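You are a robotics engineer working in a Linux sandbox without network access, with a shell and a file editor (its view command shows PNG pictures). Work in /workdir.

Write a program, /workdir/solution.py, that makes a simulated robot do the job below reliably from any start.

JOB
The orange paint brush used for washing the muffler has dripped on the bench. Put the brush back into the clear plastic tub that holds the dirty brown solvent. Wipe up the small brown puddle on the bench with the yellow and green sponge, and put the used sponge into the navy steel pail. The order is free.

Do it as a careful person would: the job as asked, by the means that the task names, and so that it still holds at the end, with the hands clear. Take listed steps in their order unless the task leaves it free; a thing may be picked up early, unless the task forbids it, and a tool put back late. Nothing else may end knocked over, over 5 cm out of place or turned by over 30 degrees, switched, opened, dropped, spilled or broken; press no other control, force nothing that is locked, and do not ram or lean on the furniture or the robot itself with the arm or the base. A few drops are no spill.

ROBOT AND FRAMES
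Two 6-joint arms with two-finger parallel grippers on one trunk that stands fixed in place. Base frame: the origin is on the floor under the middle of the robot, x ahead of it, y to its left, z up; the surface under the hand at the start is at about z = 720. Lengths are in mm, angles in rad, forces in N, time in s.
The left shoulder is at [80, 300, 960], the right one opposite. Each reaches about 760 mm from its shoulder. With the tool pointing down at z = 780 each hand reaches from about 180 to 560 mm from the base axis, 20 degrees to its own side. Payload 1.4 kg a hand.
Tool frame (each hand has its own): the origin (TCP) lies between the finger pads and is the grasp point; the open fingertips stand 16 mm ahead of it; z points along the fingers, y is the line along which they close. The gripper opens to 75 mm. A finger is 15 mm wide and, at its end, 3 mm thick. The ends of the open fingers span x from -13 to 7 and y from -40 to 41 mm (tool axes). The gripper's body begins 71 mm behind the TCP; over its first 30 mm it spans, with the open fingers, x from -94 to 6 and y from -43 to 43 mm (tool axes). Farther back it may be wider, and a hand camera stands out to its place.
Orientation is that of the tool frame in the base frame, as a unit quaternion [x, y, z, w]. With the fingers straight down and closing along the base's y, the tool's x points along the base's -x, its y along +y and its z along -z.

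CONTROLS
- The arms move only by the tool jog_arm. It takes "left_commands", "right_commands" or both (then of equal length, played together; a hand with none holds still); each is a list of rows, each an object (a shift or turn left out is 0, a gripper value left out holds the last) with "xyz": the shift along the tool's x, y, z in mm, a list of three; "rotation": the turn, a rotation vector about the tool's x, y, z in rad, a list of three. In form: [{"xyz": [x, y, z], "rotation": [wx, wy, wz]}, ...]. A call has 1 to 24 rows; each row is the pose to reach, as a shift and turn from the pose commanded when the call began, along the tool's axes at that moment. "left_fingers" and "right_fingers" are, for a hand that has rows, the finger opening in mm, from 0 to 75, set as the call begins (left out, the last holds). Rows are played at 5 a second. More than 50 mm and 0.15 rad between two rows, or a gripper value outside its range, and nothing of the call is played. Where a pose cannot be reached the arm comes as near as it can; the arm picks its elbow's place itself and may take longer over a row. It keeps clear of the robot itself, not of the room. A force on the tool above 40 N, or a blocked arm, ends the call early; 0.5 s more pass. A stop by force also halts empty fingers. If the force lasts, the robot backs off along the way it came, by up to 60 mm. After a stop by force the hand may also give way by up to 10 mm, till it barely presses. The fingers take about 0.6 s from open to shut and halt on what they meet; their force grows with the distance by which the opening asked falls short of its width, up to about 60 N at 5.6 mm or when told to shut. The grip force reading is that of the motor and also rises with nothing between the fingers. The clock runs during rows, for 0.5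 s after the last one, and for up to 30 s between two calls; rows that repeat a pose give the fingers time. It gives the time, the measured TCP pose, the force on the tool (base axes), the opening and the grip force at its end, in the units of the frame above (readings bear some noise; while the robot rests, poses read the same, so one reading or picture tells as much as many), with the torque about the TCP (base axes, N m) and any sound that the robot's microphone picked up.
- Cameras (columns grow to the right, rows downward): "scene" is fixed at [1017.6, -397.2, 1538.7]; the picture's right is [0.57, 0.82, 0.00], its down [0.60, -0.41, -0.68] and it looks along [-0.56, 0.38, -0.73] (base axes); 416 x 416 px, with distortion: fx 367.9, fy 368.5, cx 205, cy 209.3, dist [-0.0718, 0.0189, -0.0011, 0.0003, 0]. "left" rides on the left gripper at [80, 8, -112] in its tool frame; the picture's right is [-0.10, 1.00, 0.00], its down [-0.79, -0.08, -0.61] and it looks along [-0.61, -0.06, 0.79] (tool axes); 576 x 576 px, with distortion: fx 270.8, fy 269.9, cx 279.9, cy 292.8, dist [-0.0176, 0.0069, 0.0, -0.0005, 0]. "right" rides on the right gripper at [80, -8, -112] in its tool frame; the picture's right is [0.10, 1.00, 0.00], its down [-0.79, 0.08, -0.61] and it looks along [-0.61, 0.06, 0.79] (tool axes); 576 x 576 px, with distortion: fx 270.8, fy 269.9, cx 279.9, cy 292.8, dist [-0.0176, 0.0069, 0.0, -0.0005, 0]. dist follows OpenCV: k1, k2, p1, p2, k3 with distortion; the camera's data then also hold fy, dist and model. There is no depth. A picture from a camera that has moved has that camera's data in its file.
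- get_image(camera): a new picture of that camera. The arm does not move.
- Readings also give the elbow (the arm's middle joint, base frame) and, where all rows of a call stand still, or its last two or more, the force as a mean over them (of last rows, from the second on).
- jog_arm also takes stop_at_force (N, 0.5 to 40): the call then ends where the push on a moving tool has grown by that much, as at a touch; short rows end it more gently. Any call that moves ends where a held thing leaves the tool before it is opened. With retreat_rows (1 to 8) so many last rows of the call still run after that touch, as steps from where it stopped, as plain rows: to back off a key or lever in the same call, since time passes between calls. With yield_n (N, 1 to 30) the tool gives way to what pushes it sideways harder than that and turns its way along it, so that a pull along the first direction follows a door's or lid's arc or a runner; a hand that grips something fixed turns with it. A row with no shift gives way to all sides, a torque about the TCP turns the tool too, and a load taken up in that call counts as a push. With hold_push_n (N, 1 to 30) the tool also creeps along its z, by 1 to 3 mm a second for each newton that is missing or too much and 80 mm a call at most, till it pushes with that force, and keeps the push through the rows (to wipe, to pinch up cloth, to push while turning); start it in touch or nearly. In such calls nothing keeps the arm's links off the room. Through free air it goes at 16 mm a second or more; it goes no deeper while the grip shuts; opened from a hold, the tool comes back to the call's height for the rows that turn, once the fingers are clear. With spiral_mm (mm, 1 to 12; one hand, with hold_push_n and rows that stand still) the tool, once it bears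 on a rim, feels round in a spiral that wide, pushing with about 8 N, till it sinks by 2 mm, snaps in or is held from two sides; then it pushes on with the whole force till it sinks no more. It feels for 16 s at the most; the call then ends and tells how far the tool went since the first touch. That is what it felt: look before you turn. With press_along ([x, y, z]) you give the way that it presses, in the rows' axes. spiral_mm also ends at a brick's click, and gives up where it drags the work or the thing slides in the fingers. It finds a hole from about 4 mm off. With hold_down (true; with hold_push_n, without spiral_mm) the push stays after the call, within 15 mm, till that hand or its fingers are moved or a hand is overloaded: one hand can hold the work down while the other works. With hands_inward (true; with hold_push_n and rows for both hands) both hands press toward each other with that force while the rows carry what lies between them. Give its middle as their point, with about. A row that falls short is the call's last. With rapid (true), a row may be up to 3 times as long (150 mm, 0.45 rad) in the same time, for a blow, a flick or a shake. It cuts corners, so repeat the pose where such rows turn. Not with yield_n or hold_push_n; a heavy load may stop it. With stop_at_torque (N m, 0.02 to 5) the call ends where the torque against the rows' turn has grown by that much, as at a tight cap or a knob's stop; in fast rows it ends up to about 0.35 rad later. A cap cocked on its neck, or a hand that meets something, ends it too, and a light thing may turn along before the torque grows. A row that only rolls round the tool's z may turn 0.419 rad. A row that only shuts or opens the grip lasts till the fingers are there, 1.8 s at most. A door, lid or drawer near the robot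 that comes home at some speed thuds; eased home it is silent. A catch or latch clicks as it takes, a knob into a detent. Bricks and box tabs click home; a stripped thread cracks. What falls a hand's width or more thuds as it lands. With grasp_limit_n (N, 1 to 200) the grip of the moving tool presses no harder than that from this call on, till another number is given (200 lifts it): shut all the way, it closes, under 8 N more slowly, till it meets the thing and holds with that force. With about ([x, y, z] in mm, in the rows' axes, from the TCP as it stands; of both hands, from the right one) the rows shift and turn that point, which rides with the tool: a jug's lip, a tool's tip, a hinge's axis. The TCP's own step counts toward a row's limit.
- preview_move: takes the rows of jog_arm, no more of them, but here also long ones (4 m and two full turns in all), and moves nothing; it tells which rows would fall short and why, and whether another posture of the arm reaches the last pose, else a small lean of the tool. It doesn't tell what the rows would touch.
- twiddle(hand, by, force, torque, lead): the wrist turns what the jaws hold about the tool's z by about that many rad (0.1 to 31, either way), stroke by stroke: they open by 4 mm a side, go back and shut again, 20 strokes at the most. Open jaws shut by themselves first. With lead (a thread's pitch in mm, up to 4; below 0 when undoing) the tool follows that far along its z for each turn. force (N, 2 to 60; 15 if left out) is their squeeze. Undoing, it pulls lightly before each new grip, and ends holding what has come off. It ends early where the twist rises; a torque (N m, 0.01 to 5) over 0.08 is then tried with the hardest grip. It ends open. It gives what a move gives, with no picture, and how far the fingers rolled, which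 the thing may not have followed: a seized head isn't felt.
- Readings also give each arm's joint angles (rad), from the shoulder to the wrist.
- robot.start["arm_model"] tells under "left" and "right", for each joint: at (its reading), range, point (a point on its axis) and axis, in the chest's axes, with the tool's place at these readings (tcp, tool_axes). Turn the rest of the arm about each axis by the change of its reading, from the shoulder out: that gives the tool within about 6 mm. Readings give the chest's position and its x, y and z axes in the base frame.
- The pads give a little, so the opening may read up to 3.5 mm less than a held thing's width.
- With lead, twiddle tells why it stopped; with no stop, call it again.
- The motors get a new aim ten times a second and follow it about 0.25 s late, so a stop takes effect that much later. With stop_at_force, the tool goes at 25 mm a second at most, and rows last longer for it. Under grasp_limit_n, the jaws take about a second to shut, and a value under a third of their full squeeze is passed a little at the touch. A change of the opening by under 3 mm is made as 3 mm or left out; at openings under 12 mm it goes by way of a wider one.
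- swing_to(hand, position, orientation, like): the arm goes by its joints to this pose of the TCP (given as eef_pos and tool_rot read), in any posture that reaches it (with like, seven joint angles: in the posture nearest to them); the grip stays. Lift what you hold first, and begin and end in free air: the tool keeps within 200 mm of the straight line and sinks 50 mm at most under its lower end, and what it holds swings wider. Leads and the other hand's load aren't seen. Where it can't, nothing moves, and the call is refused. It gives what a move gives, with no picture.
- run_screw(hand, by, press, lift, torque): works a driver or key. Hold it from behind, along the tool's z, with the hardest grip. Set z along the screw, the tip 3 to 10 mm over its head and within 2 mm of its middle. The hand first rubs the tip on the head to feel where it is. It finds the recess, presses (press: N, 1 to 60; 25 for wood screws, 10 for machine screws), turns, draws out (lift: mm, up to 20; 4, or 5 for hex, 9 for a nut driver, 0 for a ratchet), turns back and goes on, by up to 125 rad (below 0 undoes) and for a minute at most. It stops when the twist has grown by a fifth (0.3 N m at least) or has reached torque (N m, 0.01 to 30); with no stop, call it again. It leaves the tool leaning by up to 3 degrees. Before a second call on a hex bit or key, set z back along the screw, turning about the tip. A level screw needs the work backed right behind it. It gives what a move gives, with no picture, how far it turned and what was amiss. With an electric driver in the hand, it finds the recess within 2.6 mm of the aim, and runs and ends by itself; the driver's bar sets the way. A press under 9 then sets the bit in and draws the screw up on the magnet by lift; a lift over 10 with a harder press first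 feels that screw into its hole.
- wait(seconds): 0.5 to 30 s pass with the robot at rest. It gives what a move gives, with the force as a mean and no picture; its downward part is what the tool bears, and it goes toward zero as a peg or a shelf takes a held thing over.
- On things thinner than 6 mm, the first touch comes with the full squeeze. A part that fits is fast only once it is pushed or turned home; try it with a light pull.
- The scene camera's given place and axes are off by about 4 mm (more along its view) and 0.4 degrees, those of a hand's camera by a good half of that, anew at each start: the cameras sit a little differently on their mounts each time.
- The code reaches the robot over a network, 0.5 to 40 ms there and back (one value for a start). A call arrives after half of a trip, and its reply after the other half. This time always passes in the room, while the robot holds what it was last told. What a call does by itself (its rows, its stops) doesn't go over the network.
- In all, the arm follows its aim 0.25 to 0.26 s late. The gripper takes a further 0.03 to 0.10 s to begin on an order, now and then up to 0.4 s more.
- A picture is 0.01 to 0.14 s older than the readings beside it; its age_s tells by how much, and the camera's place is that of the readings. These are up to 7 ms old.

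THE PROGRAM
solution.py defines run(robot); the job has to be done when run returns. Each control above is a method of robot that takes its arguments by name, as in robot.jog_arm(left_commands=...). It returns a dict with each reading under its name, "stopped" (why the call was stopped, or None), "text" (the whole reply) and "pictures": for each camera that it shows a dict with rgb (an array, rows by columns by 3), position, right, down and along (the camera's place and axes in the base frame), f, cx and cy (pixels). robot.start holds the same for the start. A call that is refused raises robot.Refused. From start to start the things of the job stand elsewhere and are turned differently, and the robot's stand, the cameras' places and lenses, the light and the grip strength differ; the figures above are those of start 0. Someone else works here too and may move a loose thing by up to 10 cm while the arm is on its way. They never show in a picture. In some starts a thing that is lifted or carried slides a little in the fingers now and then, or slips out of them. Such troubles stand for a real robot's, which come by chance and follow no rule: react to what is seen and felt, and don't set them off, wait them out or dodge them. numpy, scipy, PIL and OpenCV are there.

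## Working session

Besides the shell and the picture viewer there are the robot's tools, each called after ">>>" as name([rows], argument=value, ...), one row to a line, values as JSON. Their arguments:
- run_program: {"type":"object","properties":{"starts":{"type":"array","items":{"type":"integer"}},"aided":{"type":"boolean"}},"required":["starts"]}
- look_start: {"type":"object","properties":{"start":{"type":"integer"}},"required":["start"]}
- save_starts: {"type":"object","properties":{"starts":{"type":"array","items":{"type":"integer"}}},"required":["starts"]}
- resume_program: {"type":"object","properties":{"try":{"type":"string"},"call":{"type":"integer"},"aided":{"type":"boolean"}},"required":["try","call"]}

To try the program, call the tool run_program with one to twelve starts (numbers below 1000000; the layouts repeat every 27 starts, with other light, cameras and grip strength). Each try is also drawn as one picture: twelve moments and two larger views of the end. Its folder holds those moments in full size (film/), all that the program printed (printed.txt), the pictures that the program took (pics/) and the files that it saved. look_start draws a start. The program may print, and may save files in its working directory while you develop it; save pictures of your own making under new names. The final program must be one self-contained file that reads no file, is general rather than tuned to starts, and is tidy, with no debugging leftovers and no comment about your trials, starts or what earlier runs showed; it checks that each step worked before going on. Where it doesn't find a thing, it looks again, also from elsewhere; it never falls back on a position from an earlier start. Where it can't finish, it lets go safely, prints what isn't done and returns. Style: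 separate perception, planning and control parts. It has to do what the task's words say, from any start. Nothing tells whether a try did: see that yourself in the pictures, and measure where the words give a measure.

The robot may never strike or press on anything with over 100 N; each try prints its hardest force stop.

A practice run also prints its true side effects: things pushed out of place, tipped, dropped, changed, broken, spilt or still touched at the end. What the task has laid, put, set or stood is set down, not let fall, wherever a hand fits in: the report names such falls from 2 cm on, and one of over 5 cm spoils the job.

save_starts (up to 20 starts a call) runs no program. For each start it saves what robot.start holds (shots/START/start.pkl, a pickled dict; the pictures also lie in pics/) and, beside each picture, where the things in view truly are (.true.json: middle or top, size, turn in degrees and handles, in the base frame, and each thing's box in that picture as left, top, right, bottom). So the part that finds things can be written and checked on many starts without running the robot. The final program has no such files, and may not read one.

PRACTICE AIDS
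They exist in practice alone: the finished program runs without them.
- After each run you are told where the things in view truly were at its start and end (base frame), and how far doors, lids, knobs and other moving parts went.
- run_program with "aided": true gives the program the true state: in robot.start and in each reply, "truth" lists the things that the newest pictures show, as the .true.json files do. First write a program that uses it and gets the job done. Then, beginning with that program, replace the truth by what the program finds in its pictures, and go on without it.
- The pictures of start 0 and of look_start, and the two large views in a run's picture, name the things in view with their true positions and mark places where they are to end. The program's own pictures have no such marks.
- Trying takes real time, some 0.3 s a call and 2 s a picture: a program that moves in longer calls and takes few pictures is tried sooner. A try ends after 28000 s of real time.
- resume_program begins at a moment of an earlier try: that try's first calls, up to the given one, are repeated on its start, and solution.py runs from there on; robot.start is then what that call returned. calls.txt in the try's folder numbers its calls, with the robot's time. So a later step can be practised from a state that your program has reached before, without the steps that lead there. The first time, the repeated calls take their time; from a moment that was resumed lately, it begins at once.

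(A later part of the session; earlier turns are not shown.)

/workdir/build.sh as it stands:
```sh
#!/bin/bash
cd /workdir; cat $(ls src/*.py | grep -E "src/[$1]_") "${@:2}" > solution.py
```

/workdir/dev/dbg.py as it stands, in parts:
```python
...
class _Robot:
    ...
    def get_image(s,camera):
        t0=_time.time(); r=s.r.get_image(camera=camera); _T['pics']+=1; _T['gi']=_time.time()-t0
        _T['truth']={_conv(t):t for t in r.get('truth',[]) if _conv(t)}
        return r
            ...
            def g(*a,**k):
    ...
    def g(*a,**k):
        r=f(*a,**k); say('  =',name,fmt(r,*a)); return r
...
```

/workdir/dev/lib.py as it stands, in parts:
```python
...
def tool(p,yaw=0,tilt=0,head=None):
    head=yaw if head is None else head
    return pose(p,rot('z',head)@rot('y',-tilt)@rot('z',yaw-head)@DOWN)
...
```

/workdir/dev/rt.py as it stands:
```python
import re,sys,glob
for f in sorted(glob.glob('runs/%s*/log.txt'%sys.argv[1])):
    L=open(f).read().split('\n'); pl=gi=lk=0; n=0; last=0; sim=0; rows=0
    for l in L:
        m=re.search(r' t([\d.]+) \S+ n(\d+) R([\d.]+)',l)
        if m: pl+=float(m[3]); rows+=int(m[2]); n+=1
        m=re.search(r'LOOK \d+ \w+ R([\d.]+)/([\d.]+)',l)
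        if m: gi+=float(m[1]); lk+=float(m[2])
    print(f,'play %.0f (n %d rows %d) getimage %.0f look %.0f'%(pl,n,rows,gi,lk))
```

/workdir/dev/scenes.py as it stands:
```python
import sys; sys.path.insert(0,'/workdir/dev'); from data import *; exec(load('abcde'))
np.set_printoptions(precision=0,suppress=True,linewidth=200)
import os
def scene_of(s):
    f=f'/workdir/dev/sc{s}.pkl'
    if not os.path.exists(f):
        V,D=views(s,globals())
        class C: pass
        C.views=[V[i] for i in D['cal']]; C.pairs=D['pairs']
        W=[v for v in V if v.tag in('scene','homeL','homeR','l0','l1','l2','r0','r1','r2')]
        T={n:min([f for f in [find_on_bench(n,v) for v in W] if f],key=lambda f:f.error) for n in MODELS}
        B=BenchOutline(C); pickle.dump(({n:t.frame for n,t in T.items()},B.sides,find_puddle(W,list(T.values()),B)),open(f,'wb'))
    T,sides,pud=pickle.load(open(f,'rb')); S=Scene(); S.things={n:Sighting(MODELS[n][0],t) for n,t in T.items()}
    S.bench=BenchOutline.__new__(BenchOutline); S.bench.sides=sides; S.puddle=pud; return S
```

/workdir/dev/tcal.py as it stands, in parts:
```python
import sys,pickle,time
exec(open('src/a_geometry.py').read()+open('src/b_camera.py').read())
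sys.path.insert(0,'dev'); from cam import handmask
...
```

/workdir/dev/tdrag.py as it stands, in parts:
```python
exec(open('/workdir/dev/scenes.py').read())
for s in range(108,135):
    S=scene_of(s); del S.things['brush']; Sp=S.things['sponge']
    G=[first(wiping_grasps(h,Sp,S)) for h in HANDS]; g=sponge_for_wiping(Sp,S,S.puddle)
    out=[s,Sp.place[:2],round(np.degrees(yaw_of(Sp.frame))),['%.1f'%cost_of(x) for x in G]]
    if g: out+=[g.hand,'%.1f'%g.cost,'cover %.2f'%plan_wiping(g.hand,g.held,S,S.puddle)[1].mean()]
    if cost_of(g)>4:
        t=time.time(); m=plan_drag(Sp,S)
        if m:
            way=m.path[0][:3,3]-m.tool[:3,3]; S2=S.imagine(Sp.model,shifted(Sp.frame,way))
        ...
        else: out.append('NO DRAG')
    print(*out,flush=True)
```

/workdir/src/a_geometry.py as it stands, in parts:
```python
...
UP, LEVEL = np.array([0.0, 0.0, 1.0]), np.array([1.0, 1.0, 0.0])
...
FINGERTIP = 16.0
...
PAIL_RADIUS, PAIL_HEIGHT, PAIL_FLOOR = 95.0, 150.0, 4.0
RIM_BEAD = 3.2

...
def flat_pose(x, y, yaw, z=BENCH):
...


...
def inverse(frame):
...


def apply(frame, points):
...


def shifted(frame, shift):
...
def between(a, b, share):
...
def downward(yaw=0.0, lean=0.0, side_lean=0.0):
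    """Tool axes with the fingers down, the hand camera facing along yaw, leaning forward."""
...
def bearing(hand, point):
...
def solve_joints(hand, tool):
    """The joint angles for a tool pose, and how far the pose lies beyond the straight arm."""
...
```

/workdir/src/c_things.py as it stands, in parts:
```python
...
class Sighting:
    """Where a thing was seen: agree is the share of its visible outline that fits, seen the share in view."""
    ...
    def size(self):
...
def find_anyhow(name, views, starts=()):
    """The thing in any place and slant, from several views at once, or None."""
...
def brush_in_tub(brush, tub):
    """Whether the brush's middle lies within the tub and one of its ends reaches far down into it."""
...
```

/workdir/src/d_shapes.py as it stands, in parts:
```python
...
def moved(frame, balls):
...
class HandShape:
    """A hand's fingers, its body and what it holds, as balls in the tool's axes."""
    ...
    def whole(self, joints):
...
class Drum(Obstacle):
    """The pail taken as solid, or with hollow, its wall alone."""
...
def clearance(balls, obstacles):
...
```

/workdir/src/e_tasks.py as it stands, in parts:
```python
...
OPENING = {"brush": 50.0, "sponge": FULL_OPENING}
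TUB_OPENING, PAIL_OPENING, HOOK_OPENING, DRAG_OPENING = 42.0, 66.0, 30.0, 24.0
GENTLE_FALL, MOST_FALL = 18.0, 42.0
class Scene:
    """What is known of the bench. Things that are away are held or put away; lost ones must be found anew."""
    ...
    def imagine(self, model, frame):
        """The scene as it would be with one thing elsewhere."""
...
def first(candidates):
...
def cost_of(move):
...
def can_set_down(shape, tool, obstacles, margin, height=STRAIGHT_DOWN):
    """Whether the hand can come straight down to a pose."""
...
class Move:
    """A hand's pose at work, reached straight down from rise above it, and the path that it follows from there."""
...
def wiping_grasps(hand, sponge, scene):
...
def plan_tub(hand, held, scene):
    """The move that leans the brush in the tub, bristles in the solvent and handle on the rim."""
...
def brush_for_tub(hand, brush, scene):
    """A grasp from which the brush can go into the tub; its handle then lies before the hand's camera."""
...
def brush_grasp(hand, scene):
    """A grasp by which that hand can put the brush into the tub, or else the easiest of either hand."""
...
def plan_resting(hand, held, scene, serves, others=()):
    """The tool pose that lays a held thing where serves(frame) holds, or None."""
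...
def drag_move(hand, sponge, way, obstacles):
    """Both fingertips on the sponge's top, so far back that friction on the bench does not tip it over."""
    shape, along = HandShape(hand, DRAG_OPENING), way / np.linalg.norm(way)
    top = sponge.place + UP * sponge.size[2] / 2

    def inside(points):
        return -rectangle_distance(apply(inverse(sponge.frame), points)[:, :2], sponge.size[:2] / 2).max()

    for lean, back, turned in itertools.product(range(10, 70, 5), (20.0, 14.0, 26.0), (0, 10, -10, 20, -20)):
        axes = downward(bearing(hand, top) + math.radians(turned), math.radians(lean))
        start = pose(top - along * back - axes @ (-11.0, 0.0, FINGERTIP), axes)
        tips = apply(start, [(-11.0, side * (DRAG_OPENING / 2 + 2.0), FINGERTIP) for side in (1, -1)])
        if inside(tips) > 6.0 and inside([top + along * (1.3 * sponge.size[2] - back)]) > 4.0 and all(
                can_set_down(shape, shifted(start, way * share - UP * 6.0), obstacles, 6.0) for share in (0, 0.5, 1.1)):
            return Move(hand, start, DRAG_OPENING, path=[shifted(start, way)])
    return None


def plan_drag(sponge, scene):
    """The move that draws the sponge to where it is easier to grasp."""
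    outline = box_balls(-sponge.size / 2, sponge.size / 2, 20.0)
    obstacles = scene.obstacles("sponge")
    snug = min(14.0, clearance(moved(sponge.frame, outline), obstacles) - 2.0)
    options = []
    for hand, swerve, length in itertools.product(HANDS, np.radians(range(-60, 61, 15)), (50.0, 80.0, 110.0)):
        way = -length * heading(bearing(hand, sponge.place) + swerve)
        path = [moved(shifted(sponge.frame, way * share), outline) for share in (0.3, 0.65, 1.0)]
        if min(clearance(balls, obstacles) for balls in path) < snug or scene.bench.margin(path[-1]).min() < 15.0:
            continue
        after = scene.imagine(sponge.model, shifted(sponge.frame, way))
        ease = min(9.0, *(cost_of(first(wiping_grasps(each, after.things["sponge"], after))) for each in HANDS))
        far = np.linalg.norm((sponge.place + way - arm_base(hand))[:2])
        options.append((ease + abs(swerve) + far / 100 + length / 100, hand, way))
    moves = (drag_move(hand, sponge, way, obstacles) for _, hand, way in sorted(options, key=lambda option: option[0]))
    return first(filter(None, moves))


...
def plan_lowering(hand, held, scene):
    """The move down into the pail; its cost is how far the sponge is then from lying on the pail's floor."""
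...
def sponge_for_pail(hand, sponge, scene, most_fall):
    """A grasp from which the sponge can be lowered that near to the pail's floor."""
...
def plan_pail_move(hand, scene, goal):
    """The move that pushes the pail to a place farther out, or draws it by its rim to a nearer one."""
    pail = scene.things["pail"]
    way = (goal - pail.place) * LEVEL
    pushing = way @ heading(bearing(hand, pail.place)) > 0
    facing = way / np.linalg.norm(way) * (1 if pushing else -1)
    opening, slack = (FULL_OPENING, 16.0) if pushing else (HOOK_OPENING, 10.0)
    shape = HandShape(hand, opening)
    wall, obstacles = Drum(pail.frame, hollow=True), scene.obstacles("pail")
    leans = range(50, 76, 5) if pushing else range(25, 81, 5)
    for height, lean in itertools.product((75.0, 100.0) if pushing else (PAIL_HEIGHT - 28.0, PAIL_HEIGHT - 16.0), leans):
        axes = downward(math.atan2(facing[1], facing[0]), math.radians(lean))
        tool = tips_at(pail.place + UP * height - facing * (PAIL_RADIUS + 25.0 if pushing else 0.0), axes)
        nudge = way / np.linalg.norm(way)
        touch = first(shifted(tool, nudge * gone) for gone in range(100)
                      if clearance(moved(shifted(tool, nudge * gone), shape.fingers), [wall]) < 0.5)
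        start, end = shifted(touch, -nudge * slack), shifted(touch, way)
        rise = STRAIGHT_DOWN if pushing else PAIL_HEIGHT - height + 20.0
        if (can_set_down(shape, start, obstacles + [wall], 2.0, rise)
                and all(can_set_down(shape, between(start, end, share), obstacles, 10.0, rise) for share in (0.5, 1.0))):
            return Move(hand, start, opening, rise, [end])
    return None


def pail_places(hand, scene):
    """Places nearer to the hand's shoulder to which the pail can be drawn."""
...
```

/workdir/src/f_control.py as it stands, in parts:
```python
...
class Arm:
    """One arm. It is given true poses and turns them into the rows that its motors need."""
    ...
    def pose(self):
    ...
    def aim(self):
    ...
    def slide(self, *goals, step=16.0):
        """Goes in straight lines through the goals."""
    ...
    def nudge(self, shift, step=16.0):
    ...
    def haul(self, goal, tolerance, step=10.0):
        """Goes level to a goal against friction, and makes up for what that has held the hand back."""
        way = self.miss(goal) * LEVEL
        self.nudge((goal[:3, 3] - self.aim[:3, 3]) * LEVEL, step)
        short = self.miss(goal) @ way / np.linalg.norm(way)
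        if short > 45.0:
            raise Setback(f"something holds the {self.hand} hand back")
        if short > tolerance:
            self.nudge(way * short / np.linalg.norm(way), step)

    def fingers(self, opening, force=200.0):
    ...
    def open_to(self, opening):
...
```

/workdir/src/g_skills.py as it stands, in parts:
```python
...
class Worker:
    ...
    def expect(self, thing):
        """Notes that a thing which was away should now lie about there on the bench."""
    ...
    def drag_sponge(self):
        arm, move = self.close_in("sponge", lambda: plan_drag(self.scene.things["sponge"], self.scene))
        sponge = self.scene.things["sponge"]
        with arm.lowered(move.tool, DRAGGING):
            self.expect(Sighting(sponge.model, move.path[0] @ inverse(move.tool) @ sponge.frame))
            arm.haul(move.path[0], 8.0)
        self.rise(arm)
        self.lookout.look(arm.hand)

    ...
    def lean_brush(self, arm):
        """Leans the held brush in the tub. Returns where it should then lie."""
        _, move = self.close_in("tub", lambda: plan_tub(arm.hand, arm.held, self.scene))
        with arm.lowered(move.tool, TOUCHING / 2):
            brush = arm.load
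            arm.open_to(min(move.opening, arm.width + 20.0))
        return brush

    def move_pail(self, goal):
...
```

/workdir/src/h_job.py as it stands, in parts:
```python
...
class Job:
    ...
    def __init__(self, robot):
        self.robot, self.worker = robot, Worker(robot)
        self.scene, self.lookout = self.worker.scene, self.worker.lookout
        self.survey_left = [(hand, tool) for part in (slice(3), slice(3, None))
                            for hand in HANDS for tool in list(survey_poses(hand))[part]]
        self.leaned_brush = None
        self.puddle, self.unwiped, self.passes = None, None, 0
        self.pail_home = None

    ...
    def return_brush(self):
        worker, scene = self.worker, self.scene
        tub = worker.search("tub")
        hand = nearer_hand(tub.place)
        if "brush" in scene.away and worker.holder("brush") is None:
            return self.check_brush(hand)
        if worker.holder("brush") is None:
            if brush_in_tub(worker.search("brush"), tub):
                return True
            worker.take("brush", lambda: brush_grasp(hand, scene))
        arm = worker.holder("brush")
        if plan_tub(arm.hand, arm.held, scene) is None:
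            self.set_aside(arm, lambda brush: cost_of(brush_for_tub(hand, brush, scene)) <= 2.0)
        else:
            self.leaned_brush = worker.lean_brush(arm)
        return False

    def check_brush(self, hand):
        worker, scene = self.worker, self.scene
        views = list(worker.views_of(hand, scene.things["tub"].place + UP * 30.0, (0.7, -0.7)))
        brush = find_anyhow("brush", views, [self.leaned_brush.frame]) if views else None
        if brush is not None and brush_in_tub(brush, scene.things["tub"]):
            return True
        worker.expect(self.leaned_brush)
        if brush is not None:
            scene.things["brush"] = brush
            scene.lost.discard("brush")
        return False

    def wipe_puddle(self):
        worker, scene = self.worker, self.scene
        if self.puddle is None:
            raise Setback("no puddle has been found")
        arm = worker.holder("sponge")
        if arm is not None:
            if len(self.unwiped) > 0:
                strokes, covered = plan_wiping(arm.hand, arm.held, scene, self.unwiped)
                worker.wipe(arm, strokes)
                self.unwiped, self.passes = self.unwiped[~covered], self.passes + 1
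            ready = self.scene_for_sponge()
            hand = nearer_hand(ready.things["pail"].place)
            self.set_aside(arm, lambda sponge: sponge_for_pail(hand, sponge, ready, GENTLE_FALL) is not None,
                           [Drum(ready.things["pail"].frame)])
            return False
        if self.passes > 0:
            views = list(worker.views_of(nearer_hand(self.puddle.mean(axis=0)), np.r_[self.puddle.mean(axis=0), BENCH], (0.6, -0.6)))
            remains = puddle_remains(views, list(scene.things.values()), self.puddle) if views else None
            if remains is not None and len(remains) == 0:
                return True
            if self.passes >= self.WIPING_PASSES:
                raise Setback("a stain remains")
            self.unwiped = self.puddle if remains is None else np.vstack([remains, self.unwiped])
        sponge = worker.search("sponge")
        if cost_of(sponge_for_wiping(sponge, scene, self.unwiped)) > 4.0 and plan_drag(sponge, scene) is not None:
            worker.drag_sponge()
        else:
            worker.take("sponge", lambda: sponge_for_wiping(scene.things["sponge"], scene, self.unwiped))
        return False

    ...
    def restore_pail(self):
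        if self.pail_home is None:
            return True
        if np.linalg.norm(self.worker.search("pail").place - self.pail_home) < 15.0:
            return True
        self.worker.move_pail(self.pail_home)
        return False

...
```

View /workdir/v/a.png

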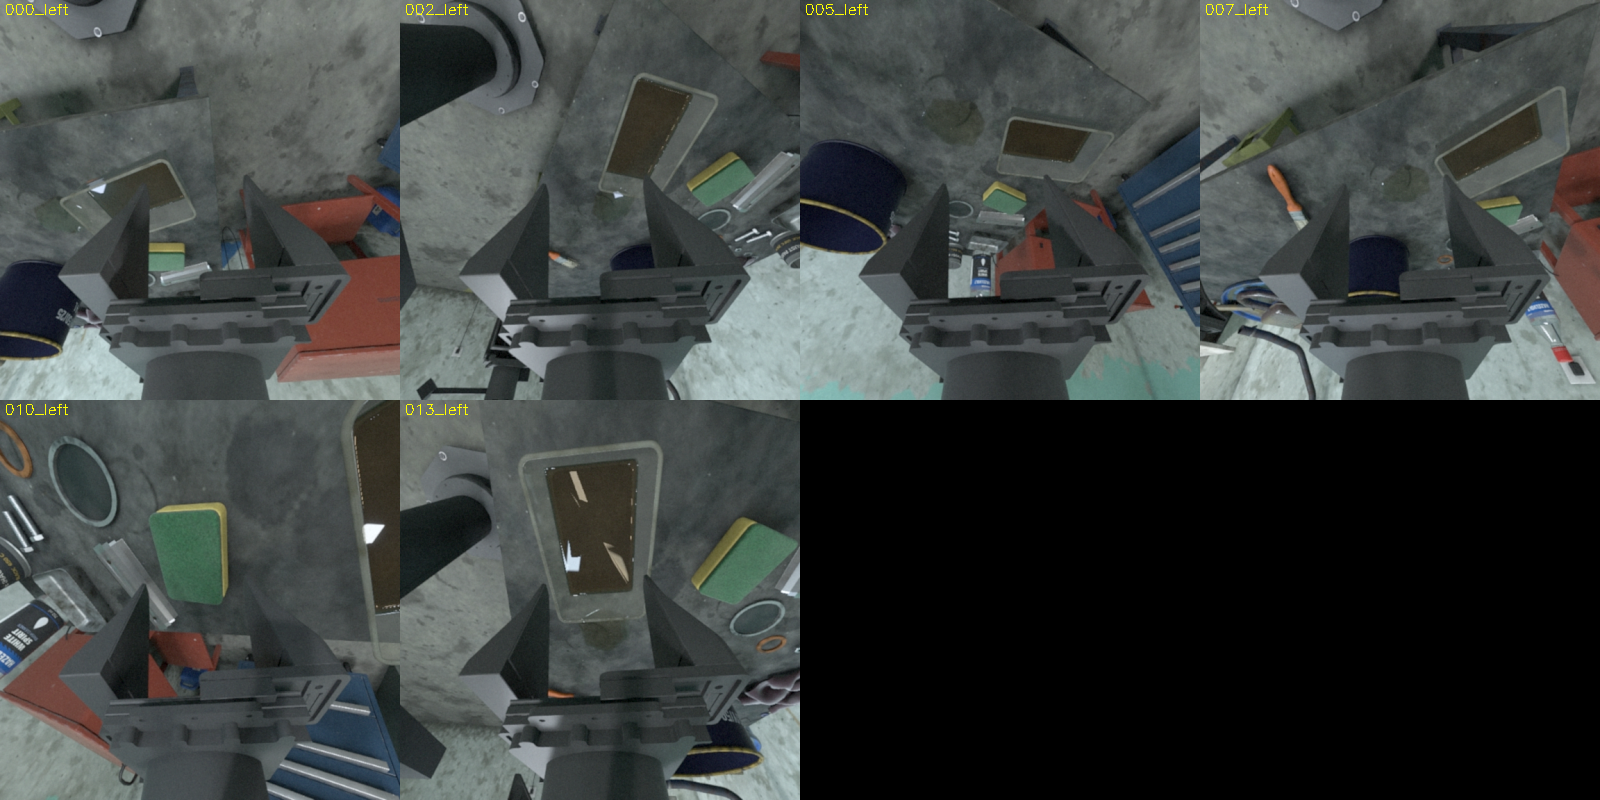

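```bash
cd /workdir && python - <<'E'
p='src/e_tasks.py'; s=open(p).read()
old=s[s.index('    for lean, back, turned in itertools'):s.index('def plan_drag')]
s=s.replace(old,'''    def pressing(point, turned, lean):
        axes = downward(bearing(hand, top) + math.radians(turned), math.radians(lean))
        return pose(point - axes @ (-11.0, 0.0, FINGERTIP), axes)

    def free(tool):
        return can_set_down(shape, shifted(tool, -UP * 6.0), obstacles, 6.0)

    for lean, back, turned in itertools.product(range(10, 70, 5), (20.0, 14.0, 26.0), (0, 10, -10, 20, -20)):
        start = pressing(top - along * back, turned, lean)
        tips = apply(start, [(-11.0, side * (DRAG_OPENING / 2 + 2.0), FINGERTIP) for side in (1, -1)])
        if inside(tips) < 6.0 or inside([top + along * (1.3 * sponge.size[2] - back)]) < 4.0 or not free(start):
            continue
        for last_lean in (*range(10, lean, 5), lean):
            end = pressing(top - along * back + way, turned, last_lean)
            if all(free(between(start, end, share)) for share in (1.0, 0.7, 0.35)):
                return Move(hand, start, DRAG_OPENING, path=[end])
    return None


''')
s=s.replace("(50.0, 80.0, 110.0)):\n        way = -length","(50.0, 65.0, 85.0, 110.0)):\n        way = -length")
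open(p,'w').write(s)
p='src/f_control.py'; s=open(p).read()
s=s.replace("        self.nudge((goal[:3, 3] - self.aim[:3, 3]) * LEVEL, step)\n","        self.slide(shifted(goal, UP * (self.aim[2, 3] - goal[2, 3])), step=step)\n")
open(p,'w').write(s)
p='src/g_skills.py'; s=open(p).read()
s=s.replace("move.path[0] @ inverse(move.tool) @ sponge.frame","shifted(sponge.frame, move.path[0][:3, 3] - move.tool[:3, 3])")
s=s.replace('''"""Leans the held brush in the tub. Returns where it should then lie."""''','''"""Leans the held brush in the tub."""''')
s=s.replace('''            brush = arm.load
            arm.open_to(min(move.opening, arm.width + 20.0))
        return brush
''','''            self.scene.things["brush"] = arm.load
            arm.open_to(min(move.opening, arm.width + 20.0))
''')
open(p,'w').write(s)
p='src/h_job.py'; s=open(p).read()
s=s.replace("        self.leaned_brush = None\n","").replace("self.leaned_brush = worker.lean_brush(arm)","worker.lean_brush(arm)")
old=s[s.index('        brush = find_anyhow("brush", views'):s.index('    def wipe_puddle')]
s=s.replace(old,'''        brush = find_anyhow("brush", views, [scene.things["brush"].frame]) if views else None
        if brush is None:
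            worker.expect(scene.things["brush"])
            return False
        scene.things["brush"] = brush
        if not brush_in_tub(brush, scene.things["tub"]):
            scene.away.discard("brush")
        return "brush" in scene.away

''')
s=s.replace("self.unwiped)) > 4.0","self.unwiped)) > 5.0")
open(p,'w').write(s)
p='dev/scenes.py'; s=open(p).read()
s+='''
def after_brush(S):
    B=S.things['brush']; g=brush_grasp('left',S); held=g.held
    if g.hand!='left' or plan_tub('left',held,S) is None:
        t=plan_resting(g.hand,g.held,S,lambda f:cost_of(brush_for_tub('left',Sighting(B.model,f),S))<=2); held=brush_for_tub('left',Sighting(B.model,t@g.held.frame),S).held
    m=plan_tub('left',held,S); S.things['brush']=Sighting(B.model,m.tool@held.frame); return S
'''
open(p,'w').write(s)
E
sed -i "s/S=scene_of(s); del S.things\['brush'\];/S=after_brush(scene_of(s));/; s/cost_of(g)>4/cost_of(g)>5/" dev/tdrag.py; OMP_NUM_THREADS=1 python dev/tdrag.py
```

```text
108 [612. 162.] 88 ['4.0', 'inf'] left 4.0 cover 0.98
109 [567.  47.] 90 ['1.5', 'inf'] left 1.5 cover 1.00
110 [662.  -1.] 145 ['4.5', 'inf'] left 4.5 cover 1.00
111 [657.  66.] 11 ['4.0', '9.5'] left 4.0 cover 1.00
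112 [687.  71.] 114 ['9.7', 'inf'] left 9.7 cover 1.00 drag left [-106.    9.] lean 45 then 2.5 2.4s
113 [625.  49.] 124 ['3.5', 'inf'] left 3.5 cover 1.00
114 [607. 157.] 75 ['4.0', 'inf'] left 4.0 cover 1.00
115 [578.  56.] 175 ['2.0', '4.0'] left 2.0 cover 1.00
116 [590.  59.] 79 ['4.0', '11.0'] left 4.0 cover 0.95
117 [615.  65.] 36 ['4.0', '4.5'] left 4.0 cover 0.98
118 [674. 198.] 78 ['inf', 'inf'] drag left [-64.  53.] lean 35 then 2.5 1.7s
119 [579.  84.] 176 ['2.0', '6.0'] left 2.0 cover 0.98
120 [533. 215.] 103 ['0.0', 'inf'] left 0.0 cover 1.00
121 [615. 125.] 109 ['4.2', 'inf'] left 4.2 cover 1.00
122 [645. 105.] 68 ['inf', 'inf'] drag left [-100.   33.] lean 35 then 0.0 1.0s
123 [623. 133.] 95 ['4.0', 'inf'] left 4.0 cover 0.68
124 [548. 137.] 152 ['1.0', 'inf'] left 1.0 cover 1.00
125 [582. 142.] 76 ['2.0', '9.7'] left 2.0 cover 1.00
126 [579. 117.] 114 ['2.0', 'inf'] left 2.0 cover 1.00
127 [620.  69.] 142 ['3.7', 'inf'] left 3.7 cover 1.00
128 [588.  72.] 132 ['2.5', 'inf'] left 2.5 cover 1.00
129 [623.   3.] 76 ['inf', '6.5'] right 6.5 cover 1.00 drag left [-94.  50.] lean 40 then 0.5 1.1s
130 [621. 267.] 179 ['2.0', 'inf'] left 2.0 cover 0.78
131 [674.   9.] 101 ['inf', 'inf'] drag left [-106.   19.] lean 50 then 3.0 2.4s
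132 [557. 116.] 53 ['0.0', '4.0'] left 0.0 cover 0.98
133 [615. 132.] 147 ['2.5', 'inf'] left 2.5 cover 1.00
134 [609. 217.] 102 ['1.5', 'inf'] left 1.5 cover 1.00
```

```bash
cd /workdir && cat > dev/x1.py <<'E'

_run2=run
def run(robot):
    if robot.start.get('time',0)<100: return _run2(robot)
    class C:
        true_pose=staticmethod(lambda h,p:p); read_pose=staticmethod(lambda h,p:p)
    A=Arm(robot,'right',C)
    def st(tag):
        r=robot.get_image(camera='scene'); r2=robot.get_image(camera='right')
        print(tag,A.pose[:3,3],A.width,A.reading['right_grip_force'],[{k:v for k,v in t.items() if k!='name'} for t in (r['truth']+r2['truth']) if 'sponge' in t['name']][:1],[t['centre'] for t in r['truth'] if 'pail' in t['name']])
    st('start'); A.fingers(66); st('open')
    for k in range(5):
        A.nudge(UP*25,10); st('up%d'%k)
E
./build.sh a-h dev/dbg.py dev/x1.py && python -c "import solution"
```

```text
(no output)
```

>>> resume_program(try="017_start108", call=145, aided=true)

```text
start 108: the program ran to its end; ended at 235 s after 20 calls; force stops 0; side effects: navy pail was pushed out of place; picture: runs/018_start108/film.png
truly, at the start (base frame, mm): orange paint brush middle [449.0, -155.0, 726.0], turned -38.0 degrees; clear plastic tub middle [409.0, 238.0, 749.0], turned 17.0 degrees; sponge middle [616.0, 162.0, 736.0]; navy steel pail middle [696.0, -130.0, 795.0], turned -110.0 degrees; chrome heat shield middle [725.0, 285.0, 728.0], turned -76.0 degrees; exhaust paint lid middle [725.0, 155.0, 722.0], turned -90.0 degrees
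truly, at the end (base frame, mm): orange paint brush middle [406.0, 257.0, 760.0], turned -73.0 degrees; clear plastic tub middle [409.0, 238.0, 749.0], turned 17.0 degrees; sponge middle [501.0, -162.0, 740.0]; navy steel pail middle [539.0, -167.0, 795.0], turned -108.0 degrees; exhaust paint lid middle [725.0, 155.0, 722.0], turned -90.0 degrees; copper exhaust gasket middle [800.0, 100.0, 722.0], turned -90.0 degrees; chrome heat shield middle [725.0, 285.0, 728.0], turned -76.0 degrees
start [ 497.3 -173.9  769.6] 34.6 6.1 [{'centre': [524.0, -167.0, 748.0], 'corners': [[576.0, -182.0, 759.0], [560.0, -125.0, 757.0], [475.0, -153.0, 745.0], [490.0, -206.0, 745.0]], 'top_z': 769.0}] [[539.0, -167.0, 795.0]]
open [ 495.3 -174.4  766.5] 65.7 0.2 [{'centre': [521.0, -168.0, 740.0], 'corners': [[572.0, -185.0, 741.0], [556.0, -127.0, 753.0], [470.0, -151.0, 727.0], [486.0, -209.0, 727.0]], 'top_z': 756.0}] [[539.0, -167.0, 795.0]]
up0 [ 491.1 -176.1  780. ] 65.7 0.1 [{'centre': [517.0, -168.0, 746.0], 'corners': [[570.0, -183.0, 752.0], [552.0, -126.0, 755.0], [464.0, -152.0, 741.0], [482.0, -210.0, 737.0]], 'top_z': 768.0}] [[539.0, -167.0, 795.0]]
up1 [ 492.  -175.1  803.6] 65.7 0.0 [{'centre': [512.0, -167.0, 758.0], 'corners': [[563.0, -186.0, 748.0], [543.0, -124.0, 741.0], [461.0, -147.0, 768.0], [481.0, -209.0, 774.0]], 'top_z': 791.0}] [[539.0, -167.0, 795.0]]
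up2 [ 494.9 -173.9  836. ] 65.7 0.1 [{'centre': [503.0, -161.0, 760.0], 'corners': [[549.0, -188.0, 748.0], [548.0, -129.0, 759.0], [456.0, -134.0, 772.0], [457.0, -193.0, 761.0]], 'top_z': 796.0}] [[539.0, -167.0, 795.0]]
up3 [ 497.4 -174.2  858.3] 65.7 0.1 [{'centre': [501.0, -162.0, 740.0], 'corners': [[549.0, -186.0, 753.0], [542.0, -127.0, 753.0], [453.0, -138.0, 753.0], [460.0, -197.0, 753.0]], 'top_z': 756.0}] [[539.0, -167.0, 795.0]]
up4 [ 495.3 -174.6  856.7] 65.7 0.1 [{'centre': [501.0, -162.0, 740.0], 'corners': [[549.0, -186.0, 753.0], [542.0, -127.0, 753.0], [453.0, -138.0, 753.0], [460.0, -197.0, 753.0]], 'top_z': 756.0}] [[539.0, -167.0, 795.0]]
```

```bash
cd /workdir && sed -i 's/TUB_OPENING, PAIL_OPENING, HOOK_OPENING, DRAG_OPENING = 42.0, 66.0, 30.0, 24.0/TUB_OPENING, HOOK_OPENING, DRAG_OPENING = 42.0, 30.0, 24.0/; s/PAIL_OPENING/FULL_OPENING/g' src/e_tasks.py && cat > dev/tlow.py <<'E'
exec(open('/workdir/dev/scenes.py').read())
for s in range(108,135,2):
    S=after_brush(scene_of(s)); Sp=S.things.pop('sponge'); P=S.things['pail']; p=first(pail_places('right',S)); S2=S.imagine(P.model,pose(p))
    g=first(wiping_grasps('left',Sighting(Sp.model,flat_pose(400,250,0,736)),Scene())) 
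    t=plan_resting('left',g.held,S,lambda f:sponge_for_pail('right',Sighting(Sp.model,f),S2,GENTLE_FALL) is not None,[Drum(pose(p))])
    if t is None: print(s,'none'); continue
    f=t@g.held.frame; g2=sponge_for_pail('right',Sighting(Sp.model,f),S2,GENTLE_FALL); m=plan_lowering('right',g2.held,S2)
    b=m.path[-1]; sh=HandShape('right',75,g2.held)
    print(s,p,f[:2,3],'fall %.0f'%m.cost,'lean %.0f'%np.degrees(np.arccos(-b[2,2])),'roll %.0f'%np.degrees(solve_joints('right',b)[0][5]),'clear %.1f'%clearance(sh.whole(solve_joints('right',b)[0]),[Drum(pose(p),True)]),'load %.1f'%clearance(moved(b,sh.load),[Drum(pose(p),True)]),flush=True)
E
OMP_NUM_THREADS=1 python dev/tlow.py
```

```text
108 [ 533. -172.  720.] [380.   0.] fall 7 lean 5 roll 0 clear 6.0 load 17.7
110 [ 541. -208.  720.] [400.   0.] fall 7 lean 5 roll 0 clear 6.0 load 17.7
112 [ 539. -198.  720.] [440.   0.] fall 7 lean 5 roll 0 clear 6.0 load 17.7
114 [ 528. -155.  720.] [380.   0.] fall 7 lean 5 roll 0 clear 6.0 load 17.7
116 [ 540. -200.  720.] [380. -30.] fall 7 lean 5 roll 0 clear 6.0 load 17.7
118 [ 536. -184.  720.] [440.   0.] fall 5 lean 8 roll -58 clear 5.0 load 14.7
120 [ 523. -141.  720.] [400.   0.] fall 7 lean 8 roll 58 clear 5.0 load 14.8
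122 [ 529. -159.  720.] [400.   0.] fall 7 lean 5 roll -0 clear 6.0 load 17.7
124 [ 516. -186.  720.] [360. -30.] fall 7 lean 5 roll 0 clear 6.0 load 17.7
126 [ 536. -185.  720.] [360. -30.] fall 7 lean 5 roll 0 clear 6.0 load 17.7
128 [ 547. -249.  720.] [380. -30.] fall 7 lean 5 roll -0 clear 6.0 load 17.7
130 [ 534. -177.  720.] [400.   0.] fall 7 lean 5 roll 0 clear 6.0 load 17.7
132 [ 542. -212.  720.] [360. -30.] fall 7 lean 5 roll 0 clear 6.0 load 17.7
134 [ 532. -168.  720.] [380.   0.] fall 7 lean 5 roll -0 clear 6.0 load 17.7
```

```bash
cd /workdir && python - <<'E'
p='src/e_tasks.py'; s=open(p).read()
s=s.replace("start, end = shifted(touch, -nudge * slack), shifted(touch, way)","start, end = shifted(touch, -nudge * slack), shifted(touch, way + nudge * RIM_OVERHANG * pushing)")
open(p,'w').write(s)
p='src/a_geometry.py'; s=open(p).read()
s=s.replace("RIM_BEAD = 3.2","RIM_BEAD, RIM_OVERHANG = 3.2, 8.0")
open(p,'w').write(s)
p='src/h_job.py'; s=open(p).read()
s=s.replace("self.pail_home) < 15.0","self.pail_home) < 20.0")
open(p,'w').write(s)
E
./build.sh a-h dev/dbg.py && python -c "import solution"
```

```text
(no output)
```

>>> run_program(starts=[112,113,118,119,120,122,123,124,129,130,131,133], aided=true)

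```text
start 112: the simulator could not run this start; take another

start 113: the simulator could not run this start; take another

start 118: the simulator could not run this start; take another

start 119: the simulator could not run this start; take another

start 120: the simulator could not run this start; take another

start 122: the program ran to its end; ended at 512 s after 236 calls; force stops 0; side effects: none; picture: runs/019_start122/film.png
truly, at the start (base frame, mm): orange paint brush middle [411.0, -120.0, 726.0], turned 163.0 degrees; clear plastic tub middle [535.0, 270.0, 749.0], turned -99.0 degrees; sponge middle [635.0, 114.0, 736.0]; navy steel pail middle [661.0, -108.0, 795.0], turned 76.0 degrees; chrome heat shield middle [725.0, 285.0, 728.0], turned -76.0 degrees; exhaust paint lid middle [725.0, 155.0, 722.0], turned -90.0 degrees
truly, at the end (base frame, mm): orange paint brush middle [515.0, 270.0, 760.0], turned -9.0 degrees; clear plastic tub middle [535.0, 270.0, 749.0], turned -99.0 degrees; sponge middle [644.0, -66.0, 740.0]; navy steel pail middle [656.0, -102.0, 795.0], turned 74.0 degrees
t512 real3588 pics71 ['the right arm stopped: stopped in row 7 (right hand): the held thing l', 'the left arm stopped: stopped in row 5 (left hand): the held thing lef']

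start 123: the program ran to its end; ended at 623 s after 293 calls; force stops 0; side effects: none; picture: runs/019_start123/film.png
truly, at the start (base frame, mm): orange paint brush middle [472.0, -306.0, 726.0], turned 148.0 degrees; clear plastic tub middle [475.0, 232.0, 749.0], turned 143.0 degrees; sponge middle [623.0, 127.0, 736.0]; navy steel pail middle [729.0, -107.0, 795.0], turned 29.0 degrees; chrome heat shield middle [775.0, 235.0, 728.0], turned -76.0 degrees
truly, at the end (base frame, mm): orange paint brush middle [464.0, 215.0, 760.0], turned 53.0 degrees; clear plastic tub middle [475.0, 232.0, 749.0], turned 143.0 degrees; sponge middle [682.0, -114.0, 740.0]; navy steel pail middle [720.0, -107.0, 795.0], turned 27.0 degrees
Not done: the puddle is not wiped up (a stain remains).
t623 real4763 pics92 ['the tub is not where it was', 'the way over the puddle is no longer free', 'a stain remains', 'a stain remains', 'a stain remains']

start 124: the program did not end by itself; ended at 74 s after 51 calls; force stops 0; side effects: sponge was laid on the spill, not wiped over it; picture: runs/019_start124/film.png
truly, at the start (base frame, mm): orange paint brush middle [305.0, -137.0, 726.0], turned -91.0 degrees; clear plastic tub middle [353.0, 209.0, 749.0], turned 116.0 degrees; sponge middle [546.0, 131.0, 736.0]; navy steel pail middle [544.0, -184.0, 795.0], turned -173.0 degrees; chrome heat shield middle [675.0, 235.0, 728.0], turned -76.0 degrees; exhaust paint lid middle [675.0, 105.0, 722.0], turned -90.0 degrees; steel parts tray middle [810.0, 245.0, 734.0], turned -88.0 degrees
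truly, at the end (base frame, mm): orange paint brush middle [335.0, 202.0, 760.0], turned 26.0 degrees; clear plastic tub middle [353.0, 209.0, 749.0], turned 116.0 degrees; sponge middle [546.0, 131.0, 736.0]; navy steel pail middle [544.0, -184.0, 795.0], turned -173.0 degrees; chrome heat shield middle [675.0, 235.0, 728.0], turned -76.0 degrees; exhaust paint lid middle [675.0, 105.0, 722.0], turned -90.0 degrees

start 129: the simulator could not run this start; take another

start 130: the simulator could not run this start; take another

start 131: the program ran to its end; ended at 687 s after 331 calls; force stops 0; side effects: none; picture: runs/019_start131/film.png
truly, at the start (base frame, mm): orange paint brush middle [471.0, -197.0, 726.0], turned 57.0 degrees; clear plastic tub middle [482.0, 211.0, 749.0], turned -65.0 degrees; sponge middle [679.0, 8.0, 736.0]; navy steel pail middle [766.0, -256.0, 795.0], turned -80.0 degrees; chrome heat shield middle [775.0, 185.0, 728.0], turned -76.0 degrees
truly, at the end (base frame, mm): orange paint brush middle [431.0, -28.0, 726.0], turned -91.0 degrees; clear plastic tub middle [482.0, 211.0, 749.0], turned -65.0 degrees; sponge middle [751.0, -263.0, 740.0]; navy steel pail middle [762.0, -263.0, 795.0], turned -74.0 degrees
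Not done: the brush is not in the tub (there is no way to work on the tub).
t687 real4392 pics119 ['the tub does not stay in place', 'the tub does not stay in place', 'the tub does not stay in place', 'there is no way to work on the tub', 'there is no way to work on the tub', 'there is no way to work on the tub']

start 133: the program ran to its end; ended at 405 s after 179 calls; force stops 0; side effects: none; picture: runs/019_start133/film.png
truly, at the start (base frame, mm): orange paint brush middle [401.0, -32.0, 726.0], turned -87.0 degrees; clear plastic tub middle [520.0, 303.0, 749.0], turned -31.0 degrees; sponge middle [621.0, 123.0, 736.0]; navy steel pail middle [631.0, -118.0, 795.0], turned -155.0 degrees; chrome heat shield middle [725.0, 285.0, 728.0], turned -76.0 degrees; exhaust paint lid middle [725.0, 155.0, 722.0], turned -90.0 degrees
truly, at the end (base frame, mm): orange paint brush middle [509.0, 290.0, 760.0], turned 49.0 degrees; clear plastic tub middle [519.0, 303.0, 749.0], turned -31.0 degrees; sponge middle [613.0, -90.0, 740.0]; navy steel pail middle [625.0, -124.0, 795.0], turned -153.0 degrees; chrome heat shield middle [725.0, 285.0, 728.0], turned -76.0 degrees
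t405 real3403 pics55
```

```bash
cd /workdir && free -m; dmesg 2>/dev/null | tail -5; ls runs | grep 019; python dev/rt.py 019; cat runs/019_start124/printed.txt | tail -5; cat > dev/sum.sh <<'E'
for d in /workdir/runs/$1*/; do echo "== $d"; grep -E '^>>|EXC|^  =|plan ' $d/log.txt | grep -vE '^>> (return_brush|wipe_puddle|bin_sponge|restore_pail)|<< (return_brush|wipe_puddle|bin_sponge|restore_pail)' | sed 's/array//g; s/, {.name.*//; s/  */ /g; s/[()'"'"']//g; s/ [0-9.]*s$//' | tr '\n' ';' | cut -c1-${2:-2500}; echo; done
E
chmod +x dev/sum.sh; dev/sum.sh 019_start12[23]; dev/sum.sh 019_start131 3500
```

```text
               total        used        free      shared  buff/cache   available
Mem:            3984         319        3700          13         178        3665
Swap:              0           0           0
019_start112
019_start113
019_start118
019_start119
019_start120
019_start122
019_start123
019_start124
019_start129
019_start130
019_start131
019_start133
runs/019_start112/log.txt play 1585 (n 103 rows 742) getimage 216 look 370
runs/019_start113/log.txt play 149 (n 25 rows 152) getimage 50 look 186
runs/019_start118/log.txt play 536 (n 48 rows 321) getimage 154 look 170
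runs/019_start119/log.txt play 552 (n 56 rows 324) getimage 175 look 519
runs/019_start120/log.txt play 514 (n 38 rows 283) getimage 143 look 281
runs/019_start122/log.txt play 2204 (n 161 rows 1095) getimage 366 look 780
runs/019_start123/log.txt play 3620 (n 195 rows 1363) getimage 535 look 794
runs/019_start124/log.txt play 209 (n 31 rows 218) getimage 47 look 55
runs/019_start129/log.txt play 398 (n 39 rows 273) getimage 57 look 68
runs/019_start130/log.txt play 287 (n 19 rows 197) getimage 37 look 43
runs/019_start131/log.txt play 2578 (n 205 rows 1313) getimage 718 look 852
runs/019_start133/log.txt play 2353 (n 123 rows 773) getimage 175 look 332
== /workdir/runs/019_start122/
>> survey t0; = find_puddle 1745, [490.8, 77.8], [ 88., 100.];>> take brush t24; plan brush right, [ 423.4, -127.7, 737. ], lean 0, cost 0.0;<< take EXC Setback the right arm stopped: stopped in row 7 right hand: the held thing left the tool; the commanded pose is now the measured one;>> take brush t54; plan brush right, [ 420.5, -126. , 737. ], lean 0, cost 0.0;>> lay t68;>> take brush t89; plan brush left, [402.1, 17.6, 735.7], lean 15, cost 1.5;>> lean_brush t113; plan tub left, [507.3, 266.2, 780.9], lean 11, cost 0.0;<< lean_brush EXC Setback the left arm stopped: stopped in row 5 left hand: the held thing left the tool; the commanded pose is now the measured one;>> take brush t125; plan brush left, [409.2, 57.2, 735.7], lean 15, cost 1.5;>> lean_brush t142; plan tub left, [506.1, 262.2, 780.5], lean 11, cost 0.0; plan tub left, [505.8, 263.1, 780.5], lean 11, cost 0.0; = find_anyhow [526.5 259.7 762.7] y-10 a0.87 s1.00 e2.5, pitch -18;>> drag_sponge t201; plan sponge left, [643.6, 101.1, 758.8], lean 35, cost 0.0;>> take sponge t229; plan sponge left, [506. , 152.3, 747. ], lean 0, cost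 0.0;>> wipe t250;>> lay t322; = puddle_remains 0;>> move_pail t352; plan pail right, [ 603.6, -136.7, 854.4], lean 30, cost 0.0;>> take sponge t412; plan sponge right, [402.1, -21.9, 751.3], lean 10, cost 1.0;>> lower_sponge t434; plan pail right, [ 487.5, -125.3, 921.3], lean 7, cost 8.9; = sponge_in_pail True;>> move_pail t478; plan pail right, [ 400.5, -191.4, 803. ], lean 50, cost 0.0;>> clear_hands t504;

== /workdir/runs/019_start123/
>> survey t0; = find_puddle 1719, [531. , 36.8], [ 88., 100.];>> take brush t24; plan brush right, [ 479.4, -305.2, 737. ], lean 0, cost 0.0;>> lay t40;>> take brush t59; plan brush left, [440.8, -16. , 737. ], lean 0, cost 0.0;>> lean_brush t83; plan tub left, [452.4, 207.3, 780. ], lean 20, cost 0.0;<< lean_brush EXC Setback the tub is not where it was;>> lean_brush t98; plan tub left, [450.4, 208.7, 780. ], lean 20, cost 0.0; = find_anyhow [461.2 219.5 763.3] y54 a0.98 s1.00 e3.2, pitch -19;>> take sponge t125; plan sponge left, [616.5, 127.6, 750.3], lean 12, cost 4.0;>> wipe t149;<< wipe EXC Setback the way over the puddle is no longer free;>> wipe t202;>> lay t221; = puddle_remains 617;>> take sponge t247; plan sponge left, [456.2, -2. , 747. ], lean 0, cost 0.0;>> wipe t266;>> lay t284; = puddle_remains 370;>> take sponge t317; plan sponge left, [437.9, 5.4, 747. ], lean 0, cost 0.0;>> wipe t366;>> lay t386; = puddle_remains 87;>> take sponge t410; plan sponge left, [437.7, 3.3, 747. ], lean 0, cost 0.0;>> wipe t428;>> lay t448; = puddle_remains 83; = puddle_remains 81; = puddle_remains 85;>> move_pail t490; plan pail right, [ 681.9, -112.9, 851.2], lean 45, cost 0.0;>> take sponge t522; plan sponge right, [454. , -22.4, 754.5], lean 16, cost 5.0;>> lower_sponge t547; plan pail right, [ 501.8, -122.2, 925.9], lean 12, cost 3.0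; = sponge_in_pail True;>> move_pail t589; plan pail right, [ 413.7, -188.3, 803. ], lean 50, cost 0.0;>> clear_hands t616;

== /workdir/runs/019_start131/
>> survey t0; = find_puddle 1602, [528.1, -14.2], [88., 96.];>> take brush t24; plan brush right, [ 462.9, -209.4, 737. ], lean 0, cost 0.0;>> lay t39;>> take brush t50; plan brush left, [437.3, -47.8, 737. ], lean 0, cost 0.0;>> lean_brush t70; plan tub left, [440.8, 204.4, 778.4], lean 23, cost 0.0; plan tub left, [457.5, 190.5, 777.1], lean 21, cost 0.0; plan tub left, [438.5, 203.2, 778.4], lean 23, cost 0.0; plan tub left, [457.1, 190.4, 777.1], lean 21, cost 0.0; plan tub left, [438.4, 202.8, 778.4], lean 23, cost 0.0; plan tub left, [456.9, 190. , 777.1], lean 21, cost 0.0; plan tub left, [438.4, 203. , 778.4], lean 23, cost 0.0;<< lean_brush EXC Setback the tub does not stay in place;>> lean_brush t103; plan tub left, [456.9, 190. , 777.1], lean 21, cost 0.0; plan tub left, [437.7, 202.7, 778.4], lean 23, cost 0.0; plan tub left, [456.4, 189.8, 777.1], lean 21, cost 0.0; plan tub left, [437.6, 202.7, 778.4], lean 23, cost 0.0; plan tub left, [456.2, 189.6, 777.1], lean 21, cost 0.0; plan tub left, [437.6, 202.9, 778.4], lean 23, cost 0.0; plan tub left, [456.1, 189.6, 777.1], lean 21, cost 0.0;<< lean_brush EXC Setback the tub does not stay in place;>> lean_brush t135; plan tub left, [455.4, 189.5, 777.1], lean 21, cost 0.0; plan tub left, [437. , 201.7, 778.4], lean 23, cost 0.0; plan tub left, [455.4, 189.2, 777.1], lean 21, cost 0.0; plan tub left, [436.6, 201.4, 778.4], lean 23, cost 0.0; plan tub left, [455.1, 189.1, 777.1], lean 21, cost 0.0;<< lean_brush EXC Setback the tub does not stay in place;>> lean_brush t197; plan tub left, [436.5, 201.6, 778.4], lean 23, cost 0.0; plan tub left, [454.8, 188.9, 777.1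], lean 21, cost 0.0; plan tub left, [436. , 201.1, 778.4], lean 23, cost 0.0; plan tub left, [444.6, 205.8, 778.4], lean 23, cost 0.0; plan tub None;<< lean_brush EXC Setback there is no way to work on the tub;>> lay t218;>> take brush t236; plan brush left, [423.6, -10.3, 737. ], lean 0, cost 0.0;>> lean_brush t252; plan tub left, [435.2, 203.7, 779.3], lean 22, cost 0.0; plan tub left, [446. , 206.4, 779.3], lean 22, cost 0.0; plan tub None;<< lean_brush EXC Setback there is no way to work on the tub;>> lay t268;>> take brush t287; plan brush left, [423.7, -14.2, 737. ], lean 0, cost 0.0;>> lean_brush t305; plan tub left, [435.8, 203.3, 779.7], lean 22, cost 0.0; plan tub left, [445.2, 205.6, 779.7], lean 22, cost 0.0; plan tub None;<< lean_brush EXC Setback there is no way to work on the tub;>> lay t322;>> take brush t341; plan brush left, [422.1, 16.2, 737. ], lean 0, cost 0.0;>> lay t360;>> take brush t375; plan brush left, [420.4, -13.3, 737. ], lean 0, cost 0.0;>> lay t392;>> drag_sponge t408; plan sponge left, [666.4, 5.3, 753.9], lean 50, cost 0.0;>> take sponge t442; plan sponge left, [533. , 81.4, 745. ], lean 20, cost 2.0;>> wipe t465;>> lay t536; = puddle_remains 0;>> move_pail t566; plan pail right, [ 715.7, -255.5, 850. ], lean 50, cost 0.0;>> take sponge t595; plan sponge right, [489.4, 73.8, 748.2], lean 25, cost 2.5;>> lower_sponge t618; plan pail right, [ 521. , -267.8, 943.5], lean 12, cost 15.1; = sponge_in_pail True;>> move_pail t653; plan pail right, [ 431.2, -276.5, 803. ], lean 50, cost 0.0;>> clear_hands t681;
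```

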